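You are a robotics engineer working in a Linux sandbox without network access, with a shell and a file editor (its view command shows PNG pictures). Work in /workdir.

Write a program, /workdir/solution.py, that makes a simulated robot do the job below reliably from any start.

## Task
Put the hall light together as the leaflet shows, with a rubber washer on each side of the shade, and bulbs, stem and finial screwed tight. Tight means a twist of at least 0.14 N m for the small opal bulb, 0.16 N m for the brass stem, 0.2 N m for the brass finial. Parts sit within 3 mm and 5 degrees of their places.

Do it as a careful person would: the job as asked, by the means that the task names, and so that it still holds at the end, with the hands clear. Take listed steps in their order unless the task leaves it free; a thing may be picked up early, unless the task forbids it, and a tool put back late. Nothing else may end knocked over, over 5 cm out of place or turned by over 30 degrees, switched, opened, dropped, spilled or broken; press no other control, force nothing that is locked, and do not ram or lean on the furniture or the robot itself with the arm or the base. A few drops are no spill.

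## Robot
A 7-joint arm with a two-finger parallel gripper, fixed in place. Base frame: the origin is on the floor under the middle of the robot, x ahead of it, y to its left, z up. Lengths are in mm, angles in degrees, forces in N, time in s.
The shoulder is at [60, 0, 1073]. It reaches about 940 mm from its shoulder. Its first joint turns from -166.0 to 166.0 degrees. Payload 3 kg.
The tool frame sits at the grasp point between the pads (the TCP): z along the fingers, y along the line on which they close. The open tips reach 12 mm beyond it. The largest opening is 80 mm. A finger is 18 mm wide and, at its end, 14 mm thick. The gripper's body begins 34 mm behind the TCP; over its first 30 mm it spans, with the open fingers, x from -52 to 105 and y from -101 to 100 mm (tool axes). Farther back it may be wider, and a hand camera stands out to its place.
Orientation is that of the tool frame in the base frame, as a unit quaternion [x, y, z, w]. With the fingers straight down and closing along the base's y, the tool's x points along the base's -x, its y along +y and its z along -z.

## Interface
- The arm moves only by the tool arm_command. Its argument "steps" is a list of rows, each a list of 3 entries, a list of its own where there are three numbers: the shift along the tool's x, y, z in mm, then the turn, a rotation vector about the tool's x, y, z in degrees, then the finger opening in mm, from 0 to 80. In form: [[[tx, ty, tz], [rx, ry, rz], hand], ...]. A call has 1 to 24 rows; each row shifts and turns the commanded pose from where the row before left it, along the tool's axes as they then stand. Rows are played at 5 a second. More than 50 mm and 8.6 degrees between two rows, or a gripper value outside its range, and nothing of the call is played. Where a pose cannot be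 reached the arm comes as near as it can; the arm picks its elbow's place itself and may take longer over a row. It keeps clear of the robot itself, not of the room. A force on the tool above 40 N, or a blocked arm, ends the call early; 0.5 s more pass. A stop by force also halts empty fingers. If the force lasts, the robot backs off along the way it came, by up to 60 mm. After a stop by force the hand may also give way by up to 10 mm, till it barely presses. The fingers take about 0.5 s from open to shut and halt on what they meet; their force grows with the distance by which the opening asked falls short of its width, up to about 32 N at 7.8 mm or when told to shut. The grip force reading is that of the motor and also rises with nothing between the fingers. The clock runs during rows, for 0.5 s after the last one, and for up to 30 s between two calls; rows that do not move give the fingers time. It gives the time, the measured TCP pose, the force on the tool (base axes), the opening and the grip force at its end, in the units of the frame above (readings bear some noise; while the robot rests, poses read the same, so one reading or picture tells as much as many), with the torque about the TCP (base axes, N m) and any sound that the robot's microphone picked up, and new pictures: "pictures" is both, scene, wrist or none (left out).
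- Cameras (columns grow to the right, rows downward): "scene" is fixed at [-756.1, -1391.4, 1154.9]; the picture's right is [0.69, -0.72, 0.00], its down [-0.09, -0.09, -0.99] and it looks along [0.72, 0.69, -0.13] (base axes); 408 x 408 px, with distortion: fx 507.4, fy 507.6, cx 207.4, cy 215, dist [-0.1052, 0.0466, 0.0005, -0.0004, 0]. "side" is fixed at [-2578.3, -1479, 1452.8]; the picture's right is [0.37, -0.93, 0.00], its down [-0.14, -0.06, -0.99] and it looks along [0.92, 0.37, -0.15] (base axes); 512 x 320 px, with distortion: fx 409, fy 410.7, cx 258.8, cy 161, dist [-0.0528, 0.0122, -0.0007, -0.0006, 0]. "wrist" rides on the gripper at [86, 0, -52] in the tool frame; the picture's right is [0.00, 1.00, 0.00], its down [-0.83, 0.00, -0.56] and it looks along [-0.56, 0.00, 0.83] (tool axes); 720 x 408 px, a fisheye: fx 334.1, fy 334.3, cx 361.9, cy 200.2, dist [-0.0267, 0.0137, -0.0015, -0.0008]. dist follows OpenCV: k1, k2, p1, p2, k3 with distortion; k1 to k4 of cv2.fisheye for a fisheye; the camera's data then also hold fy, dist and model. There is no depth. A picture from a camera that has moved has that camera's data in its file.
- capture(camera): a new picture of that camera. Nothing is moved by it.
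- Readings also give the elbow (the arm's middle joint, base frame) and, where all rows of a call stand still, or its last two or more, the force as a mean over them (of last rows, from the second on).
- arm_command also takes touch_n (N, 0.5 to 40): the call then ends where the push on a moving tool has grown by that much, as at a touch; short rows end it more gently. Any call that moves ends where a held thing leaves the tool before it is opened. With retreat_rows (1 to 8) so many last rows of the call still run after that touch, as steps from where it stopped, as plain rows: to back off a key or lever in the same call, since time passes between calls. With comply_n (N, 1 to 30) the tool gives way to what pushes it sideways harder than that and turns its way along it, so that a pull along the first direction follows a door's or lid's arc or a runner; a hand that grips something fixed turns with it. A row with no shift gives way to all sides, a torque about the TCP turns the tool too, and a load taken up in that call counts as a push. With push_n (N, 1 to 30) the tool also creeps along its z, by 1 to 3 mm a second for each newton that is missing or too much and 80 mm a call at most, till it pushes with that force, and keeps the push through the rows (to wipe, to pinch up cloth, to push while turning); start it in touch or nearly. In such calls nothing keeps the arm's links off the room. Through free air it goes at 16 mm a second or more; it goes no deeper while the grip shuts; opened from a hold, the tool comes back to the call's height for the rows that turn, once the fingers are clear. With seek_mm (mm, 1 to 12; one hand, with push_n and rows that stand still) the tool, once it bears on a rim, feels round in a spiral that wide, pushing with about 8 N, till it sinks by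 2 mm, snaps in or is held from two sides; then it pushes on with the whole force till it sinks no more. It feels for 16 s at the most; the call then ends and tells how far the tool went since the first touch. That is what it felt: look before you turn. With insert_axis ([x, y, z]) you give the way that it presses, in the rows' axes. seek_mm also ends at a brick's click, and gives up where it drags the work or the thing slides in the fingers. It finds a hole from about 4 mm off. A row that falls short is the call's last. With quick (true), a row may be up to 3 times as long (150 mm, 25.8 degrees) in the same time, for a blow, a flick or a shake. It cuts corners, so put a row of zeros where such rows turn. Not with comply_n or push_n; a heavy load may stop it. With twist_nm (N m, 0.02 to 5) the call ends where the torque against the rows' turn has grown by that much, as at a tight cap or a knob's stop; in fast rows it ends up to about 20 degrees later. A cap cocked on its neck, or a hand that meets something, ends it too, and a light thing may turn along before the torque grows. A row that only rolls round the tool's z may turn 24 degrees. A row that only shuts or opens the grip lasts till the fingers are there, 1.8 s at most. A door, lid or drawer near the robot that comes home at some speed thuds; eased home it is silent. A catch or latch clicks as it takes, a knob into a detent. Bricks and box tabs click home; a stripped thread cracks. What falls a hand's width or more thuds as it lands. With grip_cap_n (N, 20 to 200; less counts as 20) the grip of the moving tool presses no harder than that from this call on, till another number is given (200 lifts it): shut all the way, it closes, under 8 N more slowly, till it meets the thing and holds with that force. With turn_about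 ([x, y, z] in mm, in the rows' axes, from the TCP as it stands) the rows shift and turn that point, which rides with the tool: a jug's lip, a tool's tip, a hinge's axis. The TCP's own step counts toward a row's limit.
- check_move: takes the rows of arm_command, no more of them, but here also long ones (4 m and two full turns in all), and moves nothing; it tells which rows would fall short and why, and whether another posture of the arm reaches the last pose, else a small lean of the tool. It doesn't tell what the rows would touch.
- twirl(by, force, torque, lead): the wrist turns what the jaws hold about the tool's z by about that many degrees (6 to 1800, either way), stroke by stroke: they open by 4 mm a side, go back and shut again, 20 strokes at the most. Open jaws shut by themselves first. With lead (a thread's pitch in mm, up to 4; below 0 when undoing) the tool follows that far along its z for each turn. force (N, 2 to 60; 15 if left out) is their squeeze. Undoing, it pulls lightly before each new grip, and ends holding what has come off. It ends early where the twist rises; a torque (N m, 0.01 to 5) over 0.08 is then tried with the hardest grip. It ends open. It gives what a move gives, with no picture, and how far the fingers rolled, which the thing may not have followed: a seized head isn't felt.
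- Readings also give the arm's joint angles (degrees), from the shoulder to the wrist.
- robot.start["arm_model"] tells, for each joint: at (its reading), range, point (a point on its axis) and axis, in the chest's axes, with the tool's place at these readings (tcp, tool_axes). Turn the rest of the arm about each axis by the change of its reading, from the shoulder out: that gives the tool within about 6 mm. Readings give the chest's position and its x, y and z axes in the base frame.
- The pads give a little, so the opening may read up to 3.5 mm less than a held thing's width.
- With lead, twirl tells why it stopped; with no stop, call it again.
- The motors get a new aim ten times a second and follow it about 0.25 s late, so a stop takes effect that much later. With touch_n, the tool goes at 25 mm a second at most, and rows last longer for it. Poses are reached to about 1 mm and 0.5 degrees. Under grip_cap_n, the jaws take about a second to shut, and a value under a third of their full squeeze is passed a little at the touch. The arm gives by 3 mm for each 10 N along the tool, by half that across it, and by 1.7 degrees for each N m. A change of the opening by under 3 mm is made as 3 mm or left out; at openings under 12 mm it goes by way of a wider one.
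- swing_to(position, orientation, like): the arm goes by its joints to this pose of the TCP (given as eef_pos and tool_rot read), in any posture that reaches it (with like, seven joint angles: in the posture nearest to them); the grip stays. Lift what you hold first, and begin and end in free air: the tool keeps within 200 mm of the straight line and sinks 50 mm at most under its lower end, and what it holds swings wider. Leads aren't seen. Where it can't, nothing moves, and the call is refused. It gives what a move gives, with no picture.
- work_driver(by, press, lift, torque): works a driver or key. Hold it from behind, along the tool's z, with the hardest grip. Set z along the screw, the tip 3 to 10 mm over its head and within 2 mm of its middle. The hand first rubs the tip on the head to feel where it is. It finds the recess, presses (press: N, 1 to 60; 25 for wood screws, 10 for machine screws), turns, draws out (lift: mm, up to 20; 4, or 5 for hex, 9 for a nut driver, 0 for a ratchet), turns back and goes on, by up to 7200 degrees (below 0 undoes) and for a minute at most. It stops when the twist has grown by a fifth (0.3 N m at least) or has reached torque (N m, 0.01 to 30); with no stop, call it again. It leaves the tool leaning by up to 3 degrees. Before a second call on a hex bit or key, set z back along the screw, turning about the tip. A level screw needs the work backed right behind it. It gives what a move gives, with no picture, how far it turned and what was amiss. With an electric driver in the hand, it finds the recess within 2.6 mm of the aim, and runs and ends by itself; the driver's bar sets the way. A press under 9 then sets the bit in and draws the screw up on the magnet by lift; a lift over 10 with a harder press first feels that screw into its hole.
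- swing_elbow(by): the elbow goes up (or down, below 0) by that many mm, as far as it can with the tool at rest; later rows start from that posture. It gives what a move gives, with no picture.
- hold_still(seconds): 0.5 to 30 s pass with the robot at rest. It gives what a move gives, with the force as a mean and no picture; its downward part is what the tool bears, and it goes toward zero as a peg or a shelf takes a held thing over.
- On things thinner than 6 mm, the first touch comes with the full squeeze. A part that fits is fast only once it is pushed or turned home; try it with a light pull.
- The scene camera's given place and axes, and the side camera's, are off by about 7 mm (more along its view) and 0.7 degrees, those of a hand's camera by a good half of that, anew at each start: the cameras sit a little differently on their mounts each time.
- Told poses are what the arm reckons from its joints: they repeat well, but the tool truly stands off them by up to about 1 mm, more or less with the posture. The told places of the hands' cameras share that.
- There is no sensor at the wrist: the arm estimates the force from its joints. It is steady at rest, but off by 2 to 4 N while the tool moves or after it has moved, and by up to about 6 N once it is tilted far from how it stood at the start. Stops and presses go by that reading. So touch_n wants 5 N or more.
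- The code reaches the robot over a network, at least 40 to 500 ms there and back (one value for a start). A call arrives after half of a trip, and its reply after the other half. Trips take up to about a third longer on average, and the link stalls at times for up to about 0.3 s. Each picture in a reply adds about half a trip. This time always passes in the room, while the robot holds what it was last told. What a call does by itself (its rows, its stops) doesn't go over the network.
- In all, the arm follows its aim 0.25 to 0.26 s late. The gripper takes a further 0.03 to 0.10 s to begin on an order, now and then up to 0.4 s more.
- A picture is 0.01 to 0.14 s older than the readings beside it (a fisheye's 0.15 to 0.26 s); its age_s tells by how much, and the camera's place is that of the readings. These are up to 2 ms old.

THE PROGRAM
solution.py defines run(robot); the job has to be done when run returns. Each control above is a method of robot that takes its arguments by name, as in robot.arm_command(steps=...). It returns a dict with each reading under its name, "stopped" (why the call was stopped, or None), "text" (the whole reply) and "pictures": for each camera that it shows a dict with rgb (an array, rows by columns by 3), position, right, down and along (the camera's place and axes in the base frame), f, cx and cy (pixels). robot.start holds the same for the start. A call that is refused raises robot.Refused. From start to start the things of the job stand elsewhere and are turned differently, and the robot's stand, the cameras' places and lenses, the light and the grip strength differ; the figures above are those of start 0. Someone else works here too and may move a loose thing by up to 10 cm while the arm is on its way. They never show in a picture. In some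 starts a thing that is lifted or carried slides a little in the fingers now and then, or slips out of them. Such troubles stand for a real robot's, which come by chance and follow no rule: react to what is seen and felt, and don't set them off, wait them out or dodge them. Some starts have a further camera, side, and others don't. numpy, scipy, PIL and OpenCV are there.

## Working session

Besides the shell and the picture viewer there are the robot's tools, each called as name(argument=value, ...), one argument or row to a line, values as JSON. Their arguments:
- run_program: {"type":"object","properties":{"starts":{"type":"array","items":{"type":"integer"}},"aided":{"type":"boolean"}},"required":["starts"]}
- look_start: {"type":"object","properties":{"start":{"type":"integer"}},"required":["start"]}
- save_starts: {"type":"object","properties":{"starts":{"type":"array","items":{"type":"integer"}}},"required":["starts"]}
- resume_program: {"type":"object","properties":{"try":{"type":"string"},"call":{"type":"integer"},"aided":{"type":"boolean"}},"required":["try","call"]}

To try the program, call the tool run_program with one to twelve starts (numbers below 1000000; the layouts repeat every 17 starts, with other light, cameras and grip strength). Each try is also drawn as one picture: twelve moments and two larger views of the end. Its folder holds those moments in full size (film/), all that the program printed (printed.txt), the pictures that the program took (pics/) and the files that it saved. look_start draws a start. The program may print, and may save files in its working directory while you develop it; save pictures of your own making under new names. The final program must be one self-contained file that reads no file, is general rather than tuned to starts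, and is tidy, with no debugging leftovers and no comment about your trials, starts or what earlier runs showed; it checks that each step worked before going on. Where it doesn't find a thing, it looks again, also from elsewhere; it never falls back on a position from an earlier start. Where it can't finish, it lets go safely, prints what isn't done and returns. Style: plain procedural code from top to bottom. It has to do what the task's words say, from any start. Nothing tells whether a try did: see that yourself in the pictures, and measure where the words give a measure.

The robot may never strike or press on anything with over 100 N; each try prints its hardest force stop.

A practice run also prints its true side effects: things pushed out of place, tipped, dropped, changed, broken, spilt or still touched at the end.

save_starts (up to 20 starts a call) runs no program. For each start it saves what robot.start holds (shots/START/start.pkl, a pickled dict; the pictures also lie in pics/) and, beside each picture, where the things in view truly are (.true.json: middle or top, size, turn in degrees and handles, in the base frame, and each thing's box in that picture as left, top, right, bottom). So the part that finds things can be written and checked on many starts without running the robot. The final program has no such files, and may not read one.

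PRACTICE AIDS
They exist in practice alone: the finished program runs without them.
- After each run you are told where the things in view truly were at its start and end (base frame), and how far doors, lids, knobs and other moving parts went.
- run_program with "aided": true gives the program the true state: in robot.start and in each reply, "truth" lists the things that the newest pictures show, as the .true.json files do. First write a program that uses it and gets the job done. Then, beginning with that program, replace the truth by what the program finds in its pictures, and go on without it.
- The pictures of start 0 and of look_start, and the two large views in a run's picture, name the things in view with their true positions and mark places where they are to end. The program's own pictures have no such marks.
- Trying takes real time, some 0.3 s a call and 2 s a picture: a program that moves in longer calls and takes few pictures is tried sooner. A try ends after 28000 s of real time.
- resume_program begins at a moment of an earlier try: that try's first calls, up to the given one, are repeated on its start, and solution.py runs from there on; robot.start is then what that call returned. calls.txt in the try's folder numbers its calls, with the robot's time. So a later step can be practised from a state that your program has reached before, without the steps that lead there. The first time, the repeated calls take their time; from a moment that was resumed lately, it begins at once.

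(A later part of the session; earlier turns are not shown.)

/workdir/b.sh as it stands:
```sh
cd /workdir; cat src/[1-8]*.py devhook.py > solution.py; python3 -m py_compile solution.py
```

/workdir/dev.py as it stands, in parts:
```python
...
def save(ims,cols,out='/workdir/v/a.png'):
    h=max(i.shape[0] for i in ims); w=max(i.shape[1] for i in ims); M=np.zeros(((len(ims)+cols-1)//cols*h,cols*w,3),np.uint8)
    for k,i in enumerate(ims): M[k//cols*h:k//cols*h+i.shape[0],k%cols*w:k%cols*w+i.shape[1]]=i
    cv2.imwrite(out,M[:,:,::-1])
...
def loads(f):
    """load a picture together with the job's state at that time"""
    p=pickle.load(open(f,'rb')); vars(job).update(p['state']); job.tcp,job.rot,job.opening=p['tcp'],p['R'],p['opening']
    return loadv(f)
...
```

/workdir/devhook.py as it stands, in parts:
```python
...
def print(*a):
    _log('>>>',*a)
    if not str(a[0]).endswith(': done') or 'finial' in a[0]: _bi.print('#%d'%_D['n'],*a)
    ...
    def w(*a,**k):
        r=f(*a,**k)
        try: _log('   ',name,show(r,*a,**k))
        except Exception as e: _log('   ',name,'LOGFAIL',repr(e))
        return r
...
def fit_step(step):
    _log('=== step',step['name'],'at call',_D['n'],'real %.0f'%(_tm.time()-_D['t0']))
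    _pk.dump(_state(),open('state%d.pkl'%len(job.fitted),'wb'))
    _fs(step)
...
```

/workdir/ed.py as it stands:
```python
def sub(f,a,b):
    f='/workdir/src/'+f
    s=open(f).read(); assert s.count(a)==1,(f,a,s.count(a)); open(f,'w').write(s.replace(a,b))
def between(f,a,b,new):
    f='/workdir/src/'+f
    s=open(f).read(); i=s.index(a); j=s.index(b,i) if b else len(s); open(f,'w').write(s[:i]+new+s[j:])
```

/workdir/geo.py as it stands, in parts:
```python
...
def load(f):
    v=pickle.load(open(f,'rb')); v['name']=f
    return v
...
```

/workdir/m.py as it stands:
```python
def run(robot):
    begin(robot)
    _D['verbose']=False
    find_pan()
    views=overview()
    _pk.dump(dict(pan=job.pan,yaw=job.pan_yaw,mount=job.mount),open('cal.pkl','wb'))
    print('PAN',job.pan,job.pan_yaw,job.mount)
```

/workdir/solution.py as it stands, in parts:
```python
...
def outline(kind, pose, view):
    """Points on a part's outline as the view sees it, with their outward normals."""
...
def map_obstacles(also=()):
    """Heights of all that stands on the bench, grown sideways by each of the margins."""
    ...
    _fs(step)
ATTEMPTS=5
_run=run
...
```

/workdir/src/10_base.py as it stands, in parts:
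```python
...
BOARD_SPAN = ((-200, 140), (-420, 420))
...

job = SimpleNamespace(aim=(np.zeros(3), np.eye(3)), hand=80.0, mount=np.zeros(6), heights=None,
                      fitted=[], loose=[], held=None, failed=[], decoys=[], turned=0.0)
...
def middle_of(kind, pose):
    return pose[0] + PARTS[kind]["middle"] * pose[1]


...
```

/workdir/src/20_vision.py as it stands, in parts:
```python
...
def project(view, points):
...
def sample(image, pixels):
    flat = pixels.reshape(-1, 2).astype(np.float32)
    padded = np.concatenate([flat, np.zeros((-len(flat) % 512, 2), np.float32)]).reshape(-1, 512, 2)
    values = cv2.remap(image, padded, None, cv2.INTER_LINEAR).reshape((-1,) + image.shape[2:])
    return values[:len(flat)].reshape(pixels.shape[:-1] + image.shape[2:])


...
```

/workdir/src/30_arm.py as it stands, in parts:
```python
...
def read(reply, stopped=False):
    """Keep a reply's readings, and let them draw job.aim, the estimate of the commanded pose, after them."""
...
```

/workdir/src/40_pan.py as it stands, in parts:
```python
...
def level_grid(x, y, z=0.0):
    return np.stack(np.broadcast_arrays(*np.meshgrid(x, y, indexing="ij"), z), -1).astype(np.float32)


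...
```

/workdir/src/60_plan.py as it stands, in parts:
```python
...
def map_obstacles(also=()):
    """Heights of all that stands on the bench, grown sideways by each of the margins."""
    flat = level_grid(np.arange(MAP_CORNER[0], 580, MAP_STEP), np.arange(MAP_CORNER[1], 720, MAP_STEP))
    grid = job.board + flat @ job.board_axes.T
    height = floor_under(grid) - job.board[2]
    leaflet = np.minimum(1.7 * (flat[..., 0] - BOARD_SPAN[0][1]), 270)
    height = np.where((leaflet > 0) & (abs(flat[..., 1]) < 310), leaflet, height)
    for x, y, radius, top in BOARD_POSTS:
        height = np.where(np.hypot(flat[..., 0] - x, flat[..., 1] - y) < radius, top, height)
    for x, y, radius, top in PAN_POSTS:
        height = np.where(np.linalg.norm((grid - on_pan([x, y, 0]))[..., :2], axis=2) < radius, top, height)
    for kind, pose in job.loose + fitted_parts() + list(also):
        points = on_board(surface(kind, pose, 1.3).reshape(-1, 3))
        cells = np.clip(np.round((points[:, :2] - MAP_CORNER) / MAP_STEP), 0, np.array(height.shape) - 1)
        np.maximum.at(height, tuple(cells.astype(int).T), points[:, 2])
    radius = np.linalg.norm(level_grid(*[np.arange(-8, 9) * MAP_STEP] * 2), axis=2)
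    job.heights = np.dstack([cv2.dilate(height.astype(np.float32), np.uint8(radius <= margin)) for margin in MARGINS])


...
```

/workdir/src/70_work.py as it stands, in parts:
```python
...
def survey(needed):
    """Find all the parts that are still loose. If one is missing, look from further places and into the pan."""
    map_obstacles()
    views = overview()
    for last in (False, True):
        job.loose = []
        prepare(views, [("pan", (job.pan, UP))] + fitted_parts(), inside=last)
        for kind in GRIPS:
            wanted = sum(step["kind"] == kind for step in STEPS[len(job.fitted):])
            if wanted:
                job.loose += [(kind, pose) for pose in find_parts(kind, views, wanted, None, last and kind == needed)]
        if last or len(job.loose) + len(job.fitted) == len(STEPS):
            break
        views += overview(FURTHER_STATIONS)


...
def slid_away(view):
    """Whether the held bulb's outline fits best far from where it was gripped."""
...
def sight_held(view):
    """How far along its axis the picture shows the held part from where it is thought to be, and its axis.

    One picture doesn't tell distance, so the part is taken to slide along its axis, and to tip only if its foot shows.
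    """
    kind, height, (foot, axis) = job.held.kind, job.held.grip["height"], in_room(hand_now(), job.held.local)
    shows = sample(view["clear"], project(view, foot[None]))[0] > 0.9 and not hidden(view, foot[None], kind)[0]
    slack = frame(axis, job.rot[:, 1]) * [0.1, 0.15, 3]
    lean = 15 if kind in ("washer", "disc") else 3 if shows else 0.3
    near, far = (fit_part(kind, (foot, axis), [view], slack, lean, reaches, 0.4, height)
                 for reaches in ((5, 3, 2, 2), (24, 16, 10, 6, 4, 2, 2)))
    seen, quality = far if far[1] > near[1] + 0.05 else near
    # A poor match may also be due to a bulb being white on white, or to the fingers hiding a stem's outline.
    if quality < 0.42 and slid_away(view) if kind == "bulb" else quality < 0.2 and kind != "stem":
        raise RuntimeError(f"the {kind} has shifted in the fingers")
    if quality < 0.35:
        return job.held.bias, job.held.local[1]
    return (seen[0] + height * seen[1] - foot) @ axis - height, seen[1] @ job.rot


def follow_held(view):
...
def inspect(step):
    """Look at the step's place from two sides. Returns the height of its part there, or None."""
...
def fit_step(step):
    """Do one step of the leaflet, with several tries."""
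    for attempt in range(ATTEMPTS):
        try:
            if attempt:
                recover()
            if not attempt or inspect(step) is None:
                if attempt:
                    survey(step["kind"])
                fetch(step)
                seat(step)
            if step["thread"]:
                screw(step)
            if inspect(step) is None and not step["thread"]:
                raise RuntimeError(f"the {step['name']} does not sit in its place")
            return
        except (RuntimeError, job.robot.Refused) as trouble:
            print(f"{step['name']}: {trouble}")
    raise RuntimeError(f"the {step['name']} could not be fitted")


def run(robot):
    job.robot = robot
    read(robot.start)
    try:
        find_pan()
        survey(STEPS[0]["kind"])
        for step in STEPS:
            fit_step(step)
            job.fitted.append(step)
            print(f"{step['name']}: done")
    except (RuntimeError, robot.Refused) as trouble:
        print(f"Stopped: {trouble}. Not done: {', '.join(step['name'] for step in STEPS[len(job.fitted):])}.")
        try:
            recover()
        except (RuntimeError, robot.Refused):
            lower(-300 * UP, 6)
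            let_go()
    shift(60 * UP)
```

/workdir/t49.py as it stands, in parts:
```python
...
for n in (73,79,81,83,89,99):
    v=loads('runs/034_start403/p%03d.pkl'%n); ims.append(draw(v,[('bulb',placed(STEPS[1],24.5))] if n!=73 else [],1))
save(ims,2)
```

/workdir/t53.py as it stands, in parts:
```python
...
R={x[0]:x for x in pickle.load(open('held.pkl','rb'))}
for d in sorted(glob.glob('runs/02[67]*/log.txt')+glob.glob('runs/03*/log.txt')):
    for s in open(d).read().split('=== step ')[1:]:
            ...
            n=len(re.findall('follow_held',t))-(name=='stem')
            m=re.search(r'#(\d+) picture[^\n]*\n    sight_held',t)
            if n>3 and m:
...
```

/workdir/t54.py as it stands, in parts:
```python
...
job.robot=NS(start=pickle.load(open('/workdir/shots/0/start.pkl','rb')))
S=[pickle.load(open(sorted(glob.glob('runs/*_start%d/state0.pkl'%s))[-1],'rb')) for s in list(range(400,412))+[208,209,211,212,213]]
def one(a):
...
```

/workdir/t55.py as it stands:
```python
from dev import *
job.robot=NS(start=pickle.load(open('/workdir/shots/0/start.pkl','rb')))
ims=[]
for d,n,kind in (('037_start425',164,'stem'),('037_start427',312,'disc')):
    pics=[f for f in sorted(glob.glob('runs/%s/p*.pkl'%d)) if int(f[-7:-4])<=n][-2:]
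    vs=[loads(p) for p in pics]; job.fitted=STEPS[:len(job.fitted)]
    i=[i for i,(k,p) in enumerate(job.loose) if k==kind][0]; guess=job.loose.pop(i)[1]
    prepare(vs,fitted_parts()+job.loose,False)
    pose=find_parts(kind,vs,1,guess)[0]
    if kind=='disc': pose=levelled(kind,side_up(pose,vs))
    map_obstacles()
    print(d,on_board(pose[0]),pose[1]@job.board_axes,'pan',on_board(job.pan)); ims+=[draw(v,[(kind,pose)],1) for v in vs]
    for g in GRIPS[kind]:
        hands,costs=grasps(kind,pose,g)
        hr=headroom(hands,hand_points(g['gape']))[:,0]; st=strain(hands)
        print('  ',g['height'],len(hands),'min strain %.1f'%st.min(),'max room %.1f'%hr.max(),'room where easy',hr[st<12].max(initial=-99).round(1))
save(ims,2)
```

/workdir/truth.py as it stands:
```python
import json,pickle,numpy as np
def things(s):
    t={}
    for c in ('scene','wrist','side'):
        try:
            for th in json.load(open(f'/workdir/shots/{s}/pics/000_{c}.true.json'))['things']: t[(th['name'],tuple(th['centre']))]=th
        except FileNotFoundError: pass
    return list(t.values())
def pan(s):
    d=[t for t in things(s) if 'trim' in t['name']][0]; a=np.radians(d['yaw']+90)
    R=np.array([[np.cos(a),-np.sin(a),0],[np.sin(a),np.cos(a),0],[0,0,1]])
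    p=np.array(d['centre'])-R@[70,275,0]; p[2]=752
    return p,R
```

View /workdir/v/a.png

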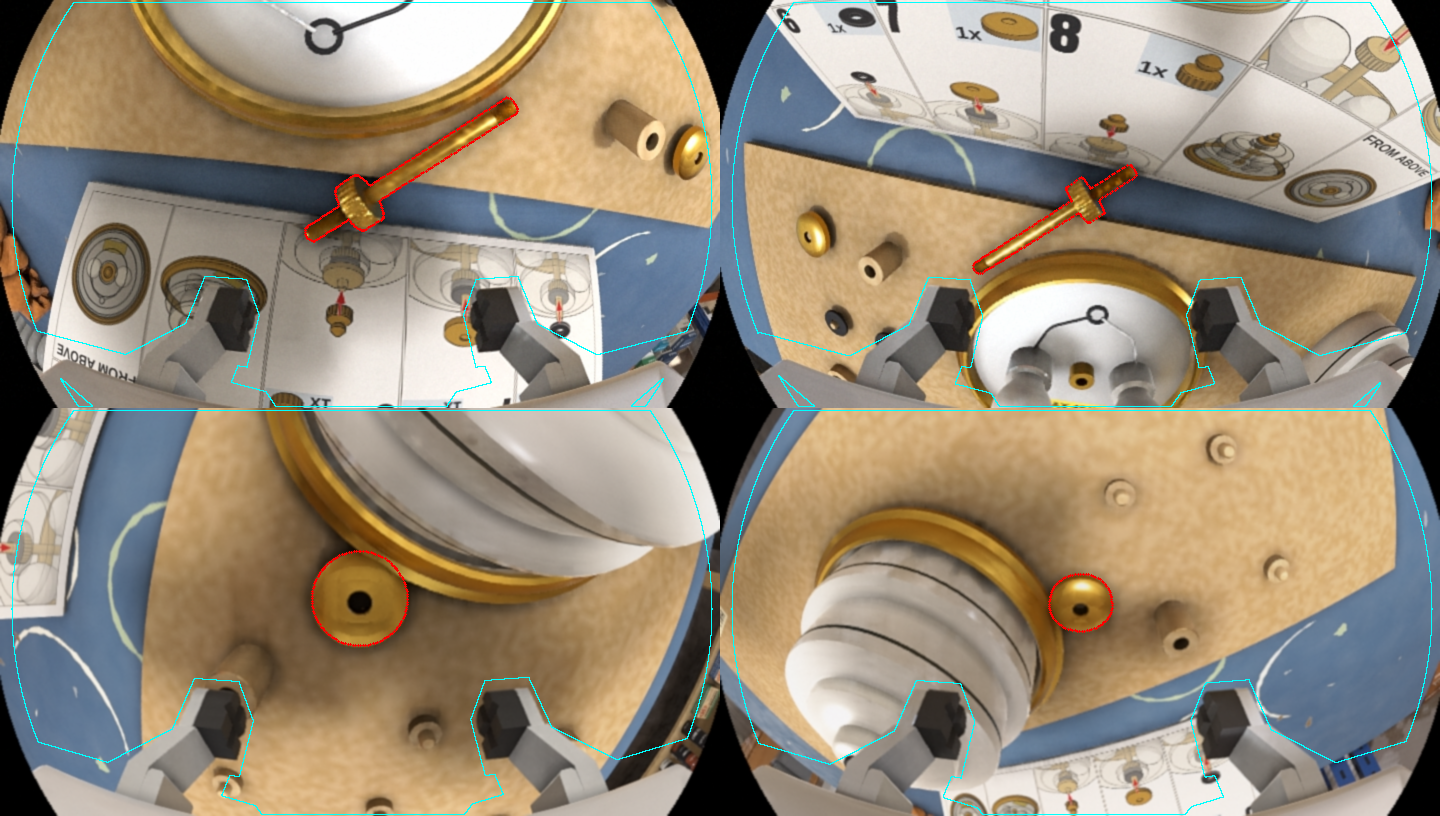

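```bash
cd /workdir && grep -l -i leaflet t*.py; python3 - <<'E'
import json,glob
f=sorted(glob.glob('/workdir/shots/0/pics/*.true.json')+glob.glob('/workdir/shots/0/*.true.json'))
print(f)
for x in f:
    d=json.load(open(x))
    print(x,[ (t['name']) for t in (d if isinstance(d,list) else d.get('things',d))])
E
```

```text
t47.py
['/workdir/shots/0/pics/000_scene.true.json', '/workdir/shots/0/pics/000_side.true.json', '/workdir/shots/0/pics/000_wrist.true.json']
/workdir/shots/0/pics/000_scene.true.json ['rubber shade washer', 'stepped glass shade', 'rubber shade washer', 'brass trim disc', 'small opal bulb', 'small opal bulb', 'brass stem', 'brass finial']
/workdir/shots/0/pics/000_side.true.json ['rubber shade washer', 'stepped glass shade', 'rubber shade washer', 'brass trim disc', 'small opal bulb', 'small opal bulb', 'brass stem', 'brass finial']
/workdir/shots/0/pics/000_wrist.true.json ['rubber shade washer', 'stepped glass shade', 'rubber shade washer', 'brass trim disc', 'small opal bulb', 'small opal bulb', 'brass stem', 'brass finial']
```

```bash
cd /workdir && cat t47.py; python3 t47.py 2>&1 | tail -30
```

```text
from truth import *
np.set_printoptions(suppress=True,precision=0)
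for s in range(17):
    p,R=pan(s)
    for t in things(s):
        if 'leaflet' in t['name']: print(s,(np.array(t['centre'])-p)@R,t.get('size'),t.get('yaw'),t.get('tilt'),round(np.degrees(np.arctan2(R[1,0],R[0,0]))));break
```

```bash
cd /workdir && cat > t56.py <<'E'
from dev import *
ims=[]
for s in list(range(400,412))+[208,209,211,212,213]:
    d=sorted(glob.glob('runs/*_start%d/state0.pkl'%s))[-1][:-11]
    L=open(d+'/log.txt').read().split('=== step')[0]
    import re
    ns=[int(x) for x in re.findall(r'#(\d+) picture',L)][-5:]
    st=pickle.load(open(d+'/state0.pkl','rb')); 
    vs=[]
    for n in ns:
        v=loads(d+'/p%03d.pkl'%n); vs.append(v)
    vars(job).update(st)
    flat=level_grid(np.arange(300,100,-2),np.arange(450,-450,-2),-12); grid=job.board+flat@job.board_axes.T
    tot=0;w=1e-6
    for v in vs:
        px=project(v,grid); ray=v['eye']-grid; ww=sample(v['clear'],px)*(300*ray[...,2]/np.sum(ray*ray,-1))**6
        tot=tot+ww[...,None]*sample(v['rgb'],px); w=w+ww
    im=(tot/w[...,None]).clip(0,255).astype(np.uint8).copy()
    im[70,::3]=(255,0,0); im[50,::6]=(0,255,0)
    cv2.putText(im,str(s%17),(2,14),0,.5,(255,0,0),1); ims.append(im)
save(ims,3)
E
python3 t56.py
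```

```text
(no output)
```

View /workdir/v/a.png

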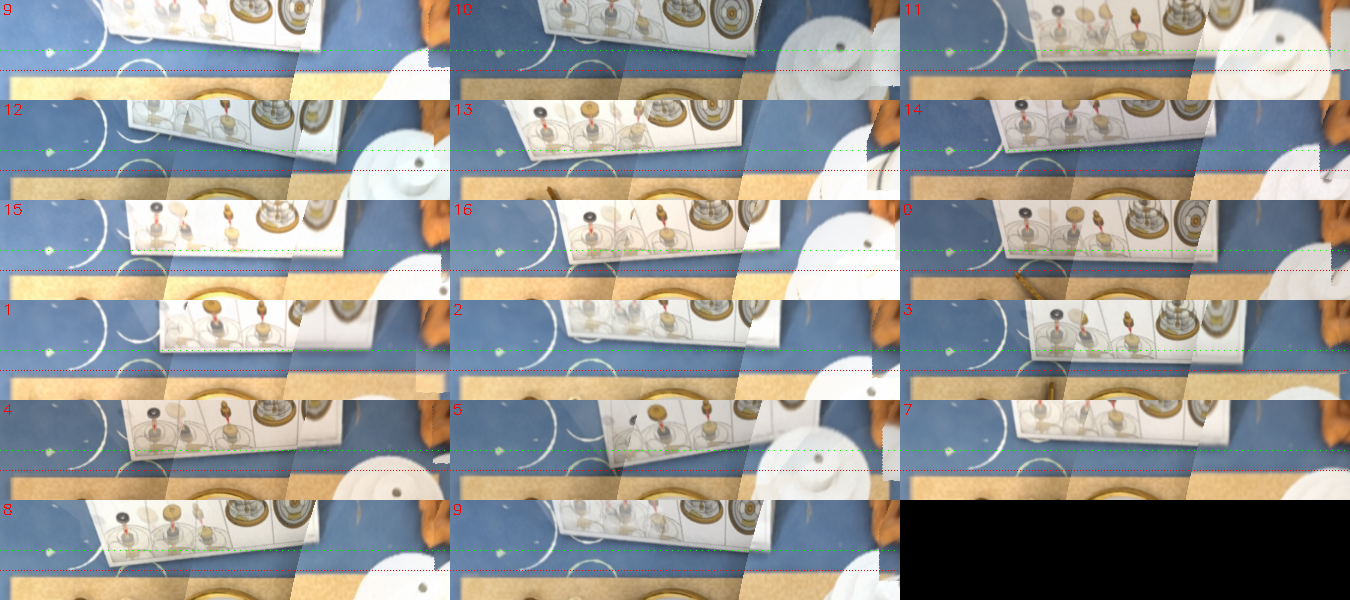

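```bash
cd /workdir && cp -r src src_old6 && python3 - <<'E'
from ed import *
sub('60_plan.py',"""    leaflet = np.minimum(1.7 * (flat[..., 0] - BOARD_SPAN[0][1]), 270)
    height = np.where((leaflet > 0) & (abs(flat[..., 1]) < 310), leaflet, height)
""","""    leaflet = np.minimum(1.5 * (flat[..., 0] - BOARD_SPAN[0][1] - 20), 270)
    height = np.where((leaflet > 0) & (abs(flat[..., 1]) < 320), leaflet, height)
""")
E
python3 t55.py; time python3 t54.py "[2,3,6,7]" 68
```

```text
037_start425 [ 81.15 102.83   4.33] [ 0.71 -0.71  0.02] pan [-0.6   1.53  0.  ]
   102 510 min strain 0.0 max room -18.2 room where easy -18.2
   126 321 min strain 0.0 max room -38.5 room where easy -38.5
   72 345 min strain 0.0 max room -15.3 room where easy -15.3
   45 341 min strain 0.0 max room -21.6 room where easy -21.6
   20 479 min strain 0.0 max room -23.5 room where easy -23.5
037_start427 [ 27.79 131.64   0.  ] [0. 0. 1.] pan [-0.74 -0.24 -0.02]
   3.5 2160 min strain 0.0 max room -0.0 room where easy -17.5
   3.5 1440 min strain 0.0 max room 2.2 room where easy -15.9
stem {(1, np.True_): 22, (0, np.True_): 29, (3, np.False_): 4, (2, np.False_): 2, (0, np.False_): 3, (4, np.False_): 1, (1, np.False_): 3, None: 4}
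    38(120,287|639,268) 50(-52,25|639,319) 51(-81,237|640,319) 62(68,119|589,221)
lower washer {(0, np.True_): 61, (1, np.False_): 3, None: 4}
    18(50,20|539,318) 21(53,59|639,268) 28(-49,59|589,221) 36(-58,51|639,319)
trim disc {None: 3, (0, np.True_): 52, (1, np.False_): 13}
    0(112,106|640,319) 36(116,252|639,319) 59(98,106|573,-189)
finial {(0, np.True_): 29, (0, np.False_): 32, (1, np.False_): 6, None: 1}
    44(-67,122|689,270)
real	2m14.456s
user	4m24.553s
sys	0m1.181s
```

```bash
cd /workdir && python3 - <<'E'
from ed import *
sub('70_work.py',"""    # A poor match may also be due to a bulb being white on white, or to the fingers hiding a stem's outline.
    if quality < 0.42 and slid_away(view) if kind == "bulb" else quality < 0.2 and kind != "stem":
        raise RuntimeError(f"the {kind} has shifted in the fingers")
""","""    # A poor match may also be due to a bulb being white on white, or to the fingers hiding a stem's outline.
    if kind == "bulb":
        shifted = quality < 0.42 and slid_away(view)
    else:
        shifted = quality < 0.2 and kind != "stem"
    if shifted:
        raise RuntimeError(f"the {kind} has shifted in the fingers")
""")
sub('70_work.py',"""    map_obstacles()
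    job.failed.append((middle_of(kind, pose), np.zeros((3, 3))))
""","""    map_obstacles()
    # Until the part is in the hand, its place, and then its grasp, count as failed, so that the next try differs.
    job.failed.append((middle_of(kind, pose), np.zeros((3, 3))))
""")
sub('70_work.py',"""            if inspect(step) is None and not step["thread"]:
                raise RuntimeError(f"the {step['name']} does not sit in its place")
""","""            # A screwed part has already proved by its turns and its torque that it is home.
            if inspect(step) is None and not step["thread"]:
                raise RuntimeError(f"the {step['name']} does not sit in its place")
""")
sub('10_base.py',"""job = SimpleNamespace(aim=""","""# What is known so far: the commanded pose and opening, the camera mount's error, the map of obstacles, the steps done,
# the loose parts, the held one, grasps that failed, spots that only looked like parts, and a thread's degrees so far.
job = SimpleNamespace(aim=""")
E
cat src/[1-8]*.py > solution.py; python3 -m py_compile solution.py; awk 'length>120' solution.py; python3 -m pyflakes solution.py 2>&1 | head; python3 - <<'E'
import re,ast
s=open('/workdir/solution.py').read()
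t=ast.parse(s)
names=[n.name for n in t.body if isinstance(n,ast.FunctionDef)]
for n in t.body:
    if isinstance(n,ast.Assign):
        for x in ast.walk(n.targets[0]):
            if isinstance(x,ast.Name): names.append(x.id)
print([n for n in names if len(re.findall(r'\b'+n+r'\b',s))<2])
# unused locals / args
for f in ast.walk(t):
    if isinstance(f,ast.FunctionDef):
        st={x.id for x in ast.walk(f) if isinstance(x,ast.Name) and isinstance(x.ctx,ast.Store)}|{a.arg for a in f.args.args}
        ld={x.id for x in ast.walk(f) if isinstance(x,ast.Name) and isinstance(x.ctx,ast.Load)}
        if st-ld-{'_'}: print(f.name,st-ld-{'_'})
E
grep -n "heights\b" solution.py | head -20; wc solution.py
```

```text
python3.13: No module named pyflakes
['run']
evidence {'row'}
109:job = SimpleNamespace(aim=(np.zeros(3), np.eye(3)), hand=80.0, mount=np.zeros(6), heights=None,
567:def spot_pan(views, heights):
573:    for height in heights:
667:        if move(*([goal] if job.heights is None else plan_route(goal)), rest=2):
681:    heights = SHOULDER[2] - np.arange(220, 441, 20)
682:    centre, score = spot_pan(views, heights)
687:            centre, score = spot_pan(views, heights)
745:    def circles(x, y, radius, *heights):
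746:        return hull(view, np.array([on_pan([x, y, z]) + radius * heading(np.arange(0, 360, 10)) for z in heights]))
926:    job.heights = np.dstack([cv2.dilate(height.astype(np.float32), np.uint8(radius <= margin)) for margin in MARGINS])
948:        cells = np.clip((local[..., :2] - MAP_CORNER) / MAP_STEP + 0.5, 0, np.array(job.heights.shape[:2]) - 1)
949:        rooms.append(np.min(local[..., 2:] - job.heights[tuple(np.moveaxis(cells.astype(int), 2, 0))], axis=1))
 1489  9565 72765 solution.py
```

```bash
cd /workdir && python3 - <<'E'
from ed import *
s=open('src/10_base.py').read()
i=s.index('# What is known so far'); j=s.index('\n\n\n# ----',i)
s=s[:i]+'''job = SimpleNamespace()


def begin(robot):
    """Set up what the job keeps track of."""
    job.robot = robot
    job.aim, job.hand = (np.zeros(3), np.eye(3)), 80.0  # the commanded pose and opening
    job.mount = np.zeros(6)  # how far the camera sits off its told place and axes
    job.heights = None  # the map of obstacles
    job.fitted, job.loose, job.held = [], [], None  # the steps done, the parts that lie about, the one in the hand
    job.failed, job.decoys = [], []  # grasps that failed, spots that only looked like parts
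    job.turned = 0.0  # by how many degrees the present part has been screwed in'''+s[j:]
open('src/10_base.py','w').write(s)
sub('70_work.py',"""    job.robot = robot
    read(robot.start)
""","""    begin(robot)
    read(robot.start)
""")
s=open('dev.py').read()
s=s.replace("np.set_printoptions","begin(None)\nnp.set_printoptions",1)
open('dev.py','w').write(s)
E
cat src/[1-8]*.py > solution.py; python3 -m py_compile solution.py; awk 'length>120' solution.py; sed -n 100,125p solution.py; cat e1.py | head -20; md5sum solution.py
```

```text
# Boxes around the hand as (x, y, z) spans in the tool frame; the fingers' y counts from the pad's face.
HAND_BOXES = [((-24, 24), (-104, 104), (-60, -32)), ((-33, 33), (-104, 104), (-105, -60)),
              ((-54, -28), (-19, 19), (-84, -40)), ((25, 85), (-14, 14), (-102, -66)),
              ((76, 106), (-17, 17), (-88, -44)), ((106, 121), (-17, 17), (-88, -54)),
              ((-60, 60), (-60, 60), (-260, -105))]
FINGER_BOXES = [((-9, 9), (0, 14), (-8, 12)), ((-10, 10), (2, 22), (-18, -8)), ((-11, 11), (8, 32), (-40, -18))]

job = SimpleNamespace()


def begin(robot):
    """Set up what the job keeps track of."""
    job.robot = robot
    job.aim, job.hand = (np.zeros(3), np.eye(3)), 80.0  # the commanded pose and opening
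    job.mount = np.zeros(6)  # how far the camera sits off its told place and axes
    job.heights = None  # the map of obstacles
    job.fitted, job.loose, job.held = [], [], None  # the steps done, the parts that lie about, the one in the hand
    job.failed, job.decoys = [], []  # grasps that failed, spots that only looked like parts
    job.turned = 0.0  # by how many degrees the present part has been screwed in


# ---------------------------------------------------------------- geometry

def unit(v):
    v = np.asarray(v, float)
    return v / (np.linalg.norm(v, axis=-1, keepdims=True) + 1e-12)
def exp():
    job.held=None; job.failed=[]; job.decoys=[]
    step=STEPS[len(job.fitted)]
    survey(step['kind'])
    fit_step(step)
    print('fitted',step['name'])
2c9095b581a9a502bb0b14fb4285d551  solution.py
```

run_program(
  starts=[500,501,502,503,504,505,506,507,508,509,510,511],
)

```text
start 500: the program ran to its end; ended at 916 s after 227 calls; force stops 0; side effects: none; picture: runs/038_start500/film.png
truly, at the start (base frame, mm): rubber shade washer middle [248.0, 544.0, 765.0], turned -44.0 degrees; stepped glass shade middle [614.0, 156.0, 811.0], turned -135.0 degrees; rubber shade washer middle [198.0, 594.0, 762.0], turned -45.0 degrees; brass trim disc middle [258.0, 675.0, 765.0], turned -45.0 degrees; small opal bulb middle [128.0, 436.0, 772.0], turned 172.0 degrees; small opal bulb middle [161.0, 656.0, 772.0], turned 91.0 degrees; brass stem middle [308.0, 556.0, 767.0], turned -63.0 degrees; brass finial middle [99.0, 627.0, 768.0], turned 122.0 degrees
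truly, at the end (base frame, mm): stepped glass shade middle [402.0, 431.0, 819.0], turned -135.0 degrees; brass trim disc middle [402.0, 432.0, 887.0], turned -56.0 degrees; small opal bulb middle [371.0, 463.0, 804.0], turned -14.0 degrees; brass finial middle [403.0, 431.0, 909.0], turned 98.0 degrees; hall light pan middle [403.0, 431.0, 769.0], turned -45.0 degrees; hall light board middle [382.0, 410.0, 763.0], turned -45.0 degrees; hall light leaflet middle [621.0, 650.0, 873.0], turned -47.0 degrees
left bulb: done
right bulb: done
stem: done
lower washer: done
shade: done
upper washer: done
trim disc: done
finial: done

start 501: the program ran to its end; ended at 881 s after 210 calls; force stops 0; side effects: none; picture: runs/038_start501/film.png
truly, at the start (base frame, mm): rubber shade washer middle [510.0, 560.0, 762.0], turned -90.0 degrees; stepped glass shade middle [519.0, 52.0, 811.0], turned -81.0 degrees; rubber shade washer middle [510.0, 630.0, 762.0], turned -90.0 degrees; brass trim disc middle [610.0, 645.0, 765.0], turned -90.0 degrees; small opal bulb middle [410.0, 560.0, 792.0], turned -90.0 degrees; small opal bulb middle [406.0, 707.0, 773.0], turned 46.0 degrees; brass stem middle [575.0, 572.0, 764.0], turned 108.0 degrees; brass finial middle [467.0, 709.0, 768.0], turned -26.0 degrees; hall light board middle [510.0, 370.0, 763.0], turned -90.0 degrees; hall light pan middle [540.0, 370.0, 769.0], turned -90.0 degrees
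truly, at the end (base frame, mm): rubber shade washer middle [541.0, 369.0, 872.0], turned -61.0 degrees; stepped glass shade middle [539.0, 368.0, 819.0], turned -80.0 degrees; rubber shade washer middle [540.0, 368.0, 880.0], turned -61.0 degrees; brass trim disc middle [540.0, 368.0, 887.0], turned -130.0 degrees; small opal bulb middle [540.0, 414.0, 804.0], turned -90.0 degrees; small opal bulb middle [539.0, 324.0, 804.0], turned -56.0 degrees; brass stem middle [540.0, 369.0, 833.0], turned 81.0 degrees; brass finial middle [540.0, 369.0, 909.0], turned -61.0 degrees; hall light pan middle [540.0, 369.0, 769.0], turned -90.0 degrees; hall light board middle [510.0, 370.0, 763.0], turned -90.0 degrees; hall light leaflet middle [824.0, 402.0, 873.0], turned -83.0 degrees
left bulb: done
right bulb: done
stem: done
lower washer: done
shade: done
upper washer: done
trim disc: done
finial: done

start 502: the program ran to its end; ended at 1059 s after 296 calls; force stops 0; side effects: none; picture: runs/038_start502/film.png
truly, at the start (base frame, mm): rubber shade washer middle [610.0, 510.0, 762.0], turned -90.0 degrees; stepped glass shade middle [623.0, -35.0, 811.0], turned -78.0 degrees; rubber shade washer middle [610.0, 580.0, 762.0], turned -90.0 degrees; brass trim disc middle [710.0, 595.0, 765.0], turned -90.0 degrees; small opal bulb middle [469.0, 423.0, 772.0], turned -24.0 degrees; small opal bulb middle [474.0, 671.0, 772.0], turned 140.0 degrees; brass stem middle [555.0, 515.0, 764.0], turned -179.0 degrees; brass finial middle [549.0, 589.0, 768.0], turned -150.0 degrees; hall light board middle [610.0, 320.0, 763.0], turned -90.0 degrees
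truly, at the end (base frame, mm): stepped glass shade middle [641.0, 321.0, 819.0], turned -80.0 degrees; brass trim disc middle [641.0, 321.0, 887.0], turned 57.0 degrees; small opal bulb middle [639.0, 276.0, 804.0], turned -77.0 degrees; brass finial middle [641.0, 321.0, 909.0], turned -165.0 degrees; hall light pan middle [641.0, 320.0, 769.0], turned -92.0 degrees; hall light board middle [610.0, 320.0, 763.0], turned -90.0 degrees; hall light leaflet middle [947.0, 331.0, 873.0], turned -96.0 degrees
left bulb: done
right bulb: done
stem: done
lower washer: the washer has tipped in the fingers
lower washer: done
shade: done
upper washer: the washer has tipped in the fingers
upper washer: done
trim disc: done
finial: done

start 503: the program ran to its end; ended at 919 s after 235 calls; force stops 0; side effects: none; picture: runs/038_start503/film.png
truly, at the start (base frame, mm): rubber shade washer middle [510.0, 510.0, 762.0], turned -90.0 degrees; stepped glass shade middle [570.0, 40.0, 811.0], turned -109.0 degrees; rubber shade washer middle [510.0, 580.0, 762.0], turned -90.0 degrees; brass trim disc middle [610.0, 595.0, 765.0], turned -90.0 degrees; small opal bulb middle [383.0, 457.0, 773.0], turned 50.0 degrees; small opal bulb middle [413.0, 646.0, 772.0], turned -89.0 degrees; brass stem middle [371.0, 355.0, 763.0], turned -166.0 degrees; brass finial middle [593.0, 651.0, 768.0], turned -151.0 degrees; hall light pan middle [540.0, 320.0, 769.0], turned -90.0 degrees; hall light board middle [510.0, 320.0, 763.0], turned -90.0 degrees
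truly, at the end (base frame, mm): stepped glass shade middle [539.0, 321.0, 819.0], turned -110.0 degrees; brass trim disc middle [540.0, 320.0, 887.0], turned -159.0 degrees; small opal bulb middle [541.0, 365.0, 804.0], turned 64.0 degrees; small opal bulb middle [539.0, 275.0, 804.0], turned -51.0 degrees; brass finial middle [540.0, 320.0, 909.0], turned 156.0 degrees; hall light pan middle [540.0, 320.0, 769.0], turned -91.0 degrees; hall light board middle [510.0, 320.0, 763.0], turned -90.0 degrees; hall light leaflet middle [844.0, 358.0, 873.0], turned -97.0 degrees
left bulb: done
right bulb: done
stem: done
lower washer: done
shade: done
upper washer: done
trim disc: done
finial: done

start 504: the program ran to its end; ended at 862 s after 208 calls; force stops 0; side effects: none; picture: runs/038_start504/film.png
truly, at the start (base frame, mm): rubber shade washer middle [610.0, 510.0, 762.0], turned -90.0 degrees; stepped glass shade middle [676.0, 54.0, 811.0], turned -172.0 degrees; rubber shade washer middle [610.0, 580.0, 762.0], turned -90.0 degrees; brass trim disc middle [710.0, 595.0, 765.0], turned -90.0 degrees; small opal bulb middle [459.0, 465.0, 773.0], turned -98.0 degrees; small opal bulb middle [510.0, 595.0, 792.0], turned -90.0 degrees; brass stem middle [694.0, 478.0, 764.0], turned -66.0 degrees; brass finial middle [515.0, 664.0, 768.0], turned 124.0 degrees; hall light board middle [610.0, 320.0, 763.0], turned -90.0 degrees; hall light pan middle [640.0, 320.0, 769.0], turned -90.0 degrees
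truly, at the end (base frame, mm): stepped glass shade middle [640.0, 319.0, 819.0], turned -172.0 degrees; brass trim disc middle [640.0, 319.0, 887.0], turned 124.0 degrees; small opal bulb middle [640.0, 364.0, 804.0], turned -64.0 degrees; small opal bulb middle [639.0, 274.0, 804.0], turned -94.0 degrees; brass stem middle [640.0, 319.0, 833.0], turned -40.0 degrees; brass finial middle [640.0, 319.0, 909.0], turned 84.0 degrees; hall light pan middle [640.0, 319.0, 769.0], turned -90.0 degrees; hall light board middle [610.0, 320.0, 763.0], turned -90.0 degrees; hall light leaflet middle [915.0, 285.0, 873.0], turned -89.0 degrees
truly, parts that move: white move-in carton left wall turns from 90 (shut) to 0 (open) degrees: 2 at the start, 2 to 2 on the way, 2 at the end; white move-in carton left top flap turns from 90 (shut) to 0 (open) degrees: 0 at the start, 0 to 0 on the way, 0 at the end
left bulb: done
right bulb: done
stem: done
lower washer: done
shade: done
upper washer: done
trim disc: done
finial: done

start 505: the program ran to its end; ended at 925 s after 257 calls; force stops 0; side effects: none; picture: runs/038_start505/film.png
truly, at the start (base frame, mm): rubber shade washer middle [510.0, 410.0, 762.0], turned -90.0 degrees; stepped glass shade middle [552.0, -93.0, 811.0], turned -29.0 degrees; rubber shade washer middle [510.0, 480.0, 762.0], turned -90.0 degrees; brass trim disc middle [610.0, 495.0, 765.0], turned -90.0 degrees; small opal bulb middle [376.0, 205.0, 772.0], turned 80.0 degrees; small opal bulb middle [567.0, 682.0, 760.0], turned 59.0 degrees; brass stem middle [357.0, 318.0, 761.0], turned 143.0 degrees; brass finial middle [406.0, 563.0, 768.0], turned -46.0 degrees
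truly, at the end (base frame, mm): rubber shade washer middle [539.0, 220.0, 872.0], turned -41.0 degrees; stepped glass shade middle [539.0, 220.0, 819.0], turned -22.0 degrees; rubber shade washer middle [538.0, 220.0, 880.0], turned -60.0 degrees; brass trim disc middle [538.0, 220.0, 887.0], turned -113.0 degrees; small opal bulb middle [538.0, 175.0, 804.0], turned -27.0 degrees; small opal bulb middle [538.0, 265.0, 804.0], turned 122.0 degrees; brass stem middle [538.0, 220.0, 833.0], turned -85.0 degrees; brass finial middle [538.0, 220.0, 909.0], turned -90.0 degrees; hall light pan middle [538.0, 220.0, 769.0], turned -90.0 degrees; hall light board middle [510.0, 220.0, 763.0], turned -90.0 degrees; hall light leaflet middle [841.0, 189.0, 873.0], turned -100.0 degrees
left bulb: done
right bulb: done
stem: done
lower washer: done
shade: done
upper washer: done
trim disc: done
finial: done

start 506: the program ran to its end; ended at 969 s after 259 calls; force stops 0; side effects: none; picture: runs/038_start506/film.png
truly, at the start (base frame, mm): rubber shade washer middle [610.0, 460.0, 762.0], turned -90.0 degrees; stepped glass shade middle [661.0, -76.0, 811.0], turned 30.0 degrees; rubber shade washer middle [610.0, 530.0, 762.0], turned -90.0 degrees; brass trim disc middle [710.0, 545.0, 765.0], turned -90.0 degrees; small opal bulb middle [445.0, 381.0, 770.0], turned -163.0 degrees; small opal bulb middle [533.0, 603.0, 772.0], turned 153.0 degrees; brass stem middle [687.0, 477.0, 764.0], turned -81.0 degrees; brass finial middle [499.0, 514.0, 768.0], turned -128.0 degrees
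truly, at the end (base frame, mm): stepped glass shade middle [640.0, 270.0, 819.0], turned 27.0 degrees; brass trim disc middle [641.0, 270.0, 887.0], turned 49.0 degrees; small opal bulb middle [639.0, 225.0, 804.0], turned -42.0 degrees; small opal bulb middle [640.0, 315.0, 804.0], turned -82.0 degrees; brass finial middle [640.0, 270.0, 909.0], turned 164.0 degrees; hall light pan middle [640.0, 270.0, 769.0], turned -90.0 degrees; hall light board middle [610.0, 270.0, 763.0], turned -90.0 degrees; hall light leaflet middle [928.0, 354.0, 873.0], turned -86.0 degrees
left bulb: the arm was stopped on its way (stopped in row 4: the held thing left the tool; the commanded pose is now the measured one)
left bulb: done
right bulb: done
stem: done
lower washer: done
shade: done
upper washer: done
trim disc: done
finial: done

start 507: the program ran to its end; ended at 881 s after 231 calls; force stops 0; side effects: none; picture: runs/038_start507/film.png
truly, at the start (base frame, mm): rubber shade washer middle [651.0, -71.0, 762.0], turned -135.0 degrees; stepped glass shade middle [301.0, -450.0, 811.0], turned 81.0 degrees; rubber shade washer middle [700.0, -21.0, 762.0], turned -135.0 degrees; brass trim disc middle [781.0, -81.0, 765.0], turned -135.0 degrees; small opal bulb middle [500.0, -4.0, 772.0], turned -31.0 degrees; small opal bulb middle [640.0, 60.0, 792.0], turned -135.0 degrees; brass stem middle [459.0, -36.0, 758.0], turned 67.0 degrees; brass finial middle [819.0, 81.0, 768.0], turned -37.0 degrees; hall light pan middle [537.0, -226.0, 769.0], turned -135.0 degrees; hall light board middle [516.0, -205.0, 763.0], turned -135.0 degrees
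truly, at the end (base frame, mm): stepped glass shade middle [535.0, -227.0, 819.0], turned 80.0 degrees; brass trim disc middle [535.0, -226.0, 887.0], turned -156.0 degrees; small opal bulb middle [503.0, -258.0, 804.0], turned -110.0 degrees; small opal bulb middle [567.0, -195.0, 804.0], turned -133.0 degrees; brass stem middle [535.0, -227.0, 833.0], turned -15.0 degrees; brass finial middle [535.0, -227.0, 909.0], turned -43.0 degrees; hall light pan middle [535.0, -227.0, 769.0], turned -136.0 degrees; hall light board middle [516.0, -205.0, 763.0], turned -135.0 degrees; hall light leaflet middle [777.0, -414.0, 873.0], turned -130.0 degrees
left bulb: done
right bulb: done
stem: done
lower washer: done
shade: done
upper washer: done
trim disc: done
finial: done

start 508: the program ran to its end; ended at 659 s after 250 calls; force stops 0; side effects: none; picture: runs/038_start508/film.png
truly, at the start (base frame, mm): rubber shade washer middle [510.0, 510.0, 762.0], turned -90.0 degrees; stepped glass shade middle [517.0, -21.0, 811.0], turned -21.0 degrees; rubber shade washer middle [510.0, 580.0, 762.0], turned -90.0 degrees; brass trim disc middle [610.0, 595.0, 765.0], turned -90.0 degrees; small opal bulb middle [379.0, 384.0, 772.0], turned -51.0 degrees; small opal bulb middle [489.0, 749.0, 768.0], turned 126.0 degrees; brass stem middle [336.0, 504.0, 756.0], turned -143.0 degrees; brass finial middle [420.0, 708.0, 768.0], turned 33.0 degrees
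truly, at the end (base frame, mm): rubber shade washer middle [510.0, 510.0, 762.0], turned -90.0 degrees; stepped glass shade middle [517.0, -21.0, 811.0], turned -22.0 degrees; rubber shade washer middle [510.0, 580.0, 762.0], turned -90.0 degrees; brass trim disc middle [610.0, 595.0, 765.0], turned -90.0 degrees; small opal bulb middle [540.0, 275.0, 804.0], turned -57.0 degrees; small opal bulb middle [540.0, 365.0, 804.0], turned -28.0 degrees; brass stem middle [336.0, 504.0, 756.0], turned -143.0 degrees; brass finial middle [420.0, 708.0, 768.0], turned 33.0 degrees; hall light pan middle [540.0, 320.0, 769.0], turned -90.0 degrees; hall light board middle [510.0, 320.0, 763.0], turned -90.0 degrees; hall light leaflet middle [820.0, 295.0, 873.0], turned -91.0 degrees
truly, parts that move: white move-in carton left wall turns from 90 (shut) to 0 (open) degrees: 2 at the start, 2 to 2 on the way, 2 at the end; white move-in carton left top flap turns from 90 (shut) to 0 (open) degrees: 0 at the start, 0 to 0 on the way, 0 at the end
left bulb: done
right bulb: the pan can't be made out
right bulb: the pan can't be made out
right bulb: the pan can't be made out
right bulb: the pan can't be made out
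right bulb: the pan can't be made out
right bulb: the pan can't be made out
right bulb: the pan can't be made out
right bulb: the pan can't be made out
Stopped: the right bulb could not be fitted. Not done: right bulb, stem, lower washer, shade, upper washer, trim disc, finial.

start 509: the program ran to its end; ended at 985 s after 275 calls; force stops 0; side effects: none; picture: runs/038_start509/film.png
truly, at the start (base frame, mm): rubber shade washer middle [510.0, 460.0, 762.0], turned -90.0 degrees; stepped glass shade middle [572.0, -40.0, 811.0], turned 85.0 degrees; rubber shade washer middle [510.0, 530.0, 762.0], turned -90.0 degrees; brass trim disc middle [610.0, 545.0, 765.0], turned -90.0 degrees; small opal bulb middle [363.0, 379.0, 772.0], turned -66.0 degrees; small opal bulb middle [404.0, 635.0, 772.0], turned 178.0 degrees; brass stem middle [439.0, 452.0, 764.0], turned -55.0 degrees; brass finial middle [506.0, 714.0, 756.0], turned -23.0 degrees
truly, at the end (base frame, mm): stepped glass shade middle [539.0, 270.0, 819.0], turned 86.0 degrees; brass trim disc middle [539.0, 269.0, 887.0], turned -112.0 degrees; small opal bulb middle [540.0, 314.0, 804.0], turned -56.0 degrees; small opal bulb middle [540.0, 224.0, 804.0], turned -58.0 degrees; brass stem middle [540.0, 269.0, 833.0], turned -55.0 degrees; brass finial middle [540.0, 269.0, 909.0], turned -49.0 degrees; hall light pan middle [540.0, 269.0, 769.0], turned -90.0 degrees; hall light board middle [510.0, 270.0, 763.0], turned -90.0 degrees; hall light leaflet middle [820.0, 277.0, 873.0], turned -86.0 degrees
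left bulb: done
right bulb: done
stem: done
lower washer: done
shade: the arm was stopped on its way (stopped in row 7: the held thing left the tool; the commanded pose is now the measured one)
shade: done
upper washer: done
trim disc: the arm was stopped on its way (stopped in row 4: the held thing left the tool; the commanded pose is now the measured one)
trim disc: done
finial: done

start 510: the program ran to its end; ended at 1029 s after 238 calls; force stops 0; side effects: none; picture: runs/038_start510/film.png
truly, at the start (base frame, mm): rubber shade washer middle [686.0, -35.0, 762.0], turned -135.0 degrees; stepped glass shade middle [331.0, -424.0, 811.0], turned -15.0 degrees; rubber shade washer middle [735.0, 14.0, 762.0], turned -135.0 degrees; brass trim disc middle [817.0, -46.0, 765.0], turned -135.0 degrees; small opal bulb middle [522.0, 9.0, 772.0], turned 58.0 degrees; small opal bulb middle [715.0, 139.0, 771.0], turned 104.0 degrees; brass stem middle [755.0, -138.0, 764.0], turned -71.0 degrees; brass finial middle [622.0, 74.0, 768.0], turned 98.0 degrees; hall light pan middle [573.0, -191.0, 769.0], turned -135.0 degrees; hall light board middle [552.0, -170.0, 763.0], turned -135.0 degrees; hall light leaflet middle [783.0, -367.0, 873.0], turned -136.0 degrees
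truly, at the end (base frame, mm): stepped glass shade middle [572.0, -190.0, 819.0], turned -16.0 degrees; brass trim disc middle [572.0, -191.0, 887.0], turned 158.0 degrees; small opal bulb middle [604.0, -159.0, 804.0], turned 46.0 degrees; small opal bulb middle [541.0, -223.0, 804.0], turned -154.0 degrees; brass stem middle [572.0, -191.0, 833.0], turned -109.0 degrees; brass finial middle [572.0, -191.0, 909.0], turned 21.0 degrees; hall light pan middle [572.0, -191.0, 769.0], turned -135.0 degrees; hall light board middle [551.0, -170.0, 763.0], turned -135.0 degrees; hall light leaflet middle [783.0, -367.0, 873.0], turned -136.0 degrees
truly, parts that move: white move-in carton left bottom flap turns from 90 (shut) to 0 (open) degrees: 0 at the start, 0 to 0 on the way, 0 at the end; white move-in carton left wall turns from 90 (shut) to 0 (open) degrees: 2 at the start, 2 to 2 on the way, 2 at the end; white move-in carton front top flap turns from 90 (shut) to 0 (open) degrees: 0 at the start, 0 to 0 on the way, 0 at the end; white move-in carton left top flap turns from 90 (shut) to 0 (open) degrees: 0 at the start, 0 to 0 on the way, 0 at the end
left bulb: done
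right bulb: done
stem: done
lower washer: done
shade: done
upper washer: done
trim disc: done
finial: done

start 511: the program ran to its end; ended at 920 s after 244 calls; force stops 0; side effects: none; picture: runs/038_start511/film.png
truly, at the start (base frame, mm): rubber shade washer middle [560.0, 410.0, 762.0], turned -90.0 degrees; stepped glass shade middle [511.0, -47.0, 811.0], turned 150.0 degrees; rubber shade washer middle [560.0, 480.0, 762.0], turned -90.0 degrees; brass trim disc middle [660.0, 495.0, 765.0], turned -90.0 degrees; small opal bulb middle [404.0, 322.0, 771.0], turned -175.0 degrees; small opal bulb middle [510.0, 622.0, 772.0], turned -58.0 degrees; brass stem middle [400.0, 385.0, 758.0], turned 162.0 degrees; brass finial middle [662.0, 596.0, 768.0], turned -161.0 degrees
truly, at the end (base frame, mm): rubber shade washer middle [588.0, 221.0, 872.0], turned -60.0 degrees; stepped glass shade middle [589.0, 222.0, 819.0], turned 150.0 degrees; rubber shade washer middle [589.0, 222.0, 880.0], turned -61.0 degrees; brass trim disc middle [589.0, 222.0, 887.0], turned 140.0 degrees; small opal bulb middle [589.0, 266.0, 804.0], turned -78.0 degrees; small opal bulb middle [590.0, 176.0, 804.0], turned -27.0 degrees; brass stem middle [589.0, 221.0, 833.0], turned -97.0 degrees; brass finial middle [589.0, 221.0, 909.0], turned -8.0 degrees; hall light pan middle [589.0, 221.0, 769.0], turned -90.0 degrees; hall light board middle [560.0, 220.0, 763.0], turned -90.0 degrees; hall light leaflet middle [881.0, 141.0, 873.0], turned -90.0 degrees
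left bulb: done
right bulb: done
stem: done
lower washer: done
shade: done
upper washer: done
trim disc: done
finial: done
```

```bash
cd /workdir && ls runs/038_start508 runs/038_start508/pics | head -30; sed -n 50,100p runs/038_start508/calls.txt | cut -c1-160; cat runs/038_start508/pics/$(ls runs/038_start508/pics | grep json | sed -n 20p)
```

```text
runs/038_start508:
calls.txt
film
film.png
pics
printed.txt
solution.py

runs/038_start508/pics:
000_scene.json
000_scene.png
000_side.json
000_side.png
000_wrist.json
000_wrist.png
002_wrist.json
002_wrist.png
005_wrist.json
005_wrist.png
007_wrist.json
007_wrist.png
010_wrist.json
010_wrist.png
012_wrist.json
012_wrist.png
015_wrist.json
015_wrist.png
017_wrist.json
017_wrist.png
020_wrist.json
50 201.8 s arm_command
51 204.7 s arm_command
52 205.0 s capture
53 206.6 s arm_command
54 208.6 s swing_to
55 211.4 s arm_command
56 211.7 s capture
57 216.6 s arm_command
58 216.9 s capture
59 225.0 s arm_command
60 225.2 s capture
61 229.4 s arm_command
62 230.8 s arm_command
63 235.3 s arm_command
64 235.6 s capture
65 238.0 s arm_command
66 240.2 s arm_command
67 241.6 s arm_command
68 242.9 s arm_command
69 245.9 s arm_command
70 246.2 s capture
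71 250.7 s arm_command
72 326.0 s twirl
73 327.6 s arm_command
74 329.5 s arm_command
75 329.8 s capture
76 334.7 s arm_command
77 335.0 s capture
78 339.9 s arm_command
79 340.2 s capture
80 343.5 s arm_command
81 343.8 s capture
82 346.7 s arm_command
83 347.0 s capture
84 350.8 s arm_command
85 351.0 s capture
86 354.0 s arm_command
87 354.2 s capture
88 355.9 s arm_command
89 358.0 s swing_to
90 360.9 s arm_command
91 361.1 s capture
92 366.1 s arm_command
93 366.3 s capture
94 367.8 s arm_command
95 369.1 s arm_command
96 371.3 s arm_command
97 371.6 s capture
98 376.5 s arm_command
99 376.9 s capture
100 381.2 s arm_command
{"position": [558.7, 265.3, 854.8], "right": [-0.9841, -0.1775, -0.0091], "down": [-0.0768, 0.3791, 0.9222], "along": [-0.1603, 0.9082, -0.3867], "f": 334.1, "cx": 361.9, "cy": 200.2, "fy": 334.3, "dist": [-0.0267, 0.0137, -0.0015, -0.0008], "model": "fisheye", "age_s": 0.164}
```

```bash
cd /workdir && sh b.sh && sed -i 's/^ATTEMPTS=5/ATTEMPTS=2/' solution.py && tail -8 solution.py
```

```text
    _fs(step)
ATTEMPTS=2
_run=run
def run(robot):
    try: _run(_wrap(robot))
    except Exception:
        _log(_tb.format_exc()); raise
    _log('END real %.0f'%(_tm.time()-_D['t0']))
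```

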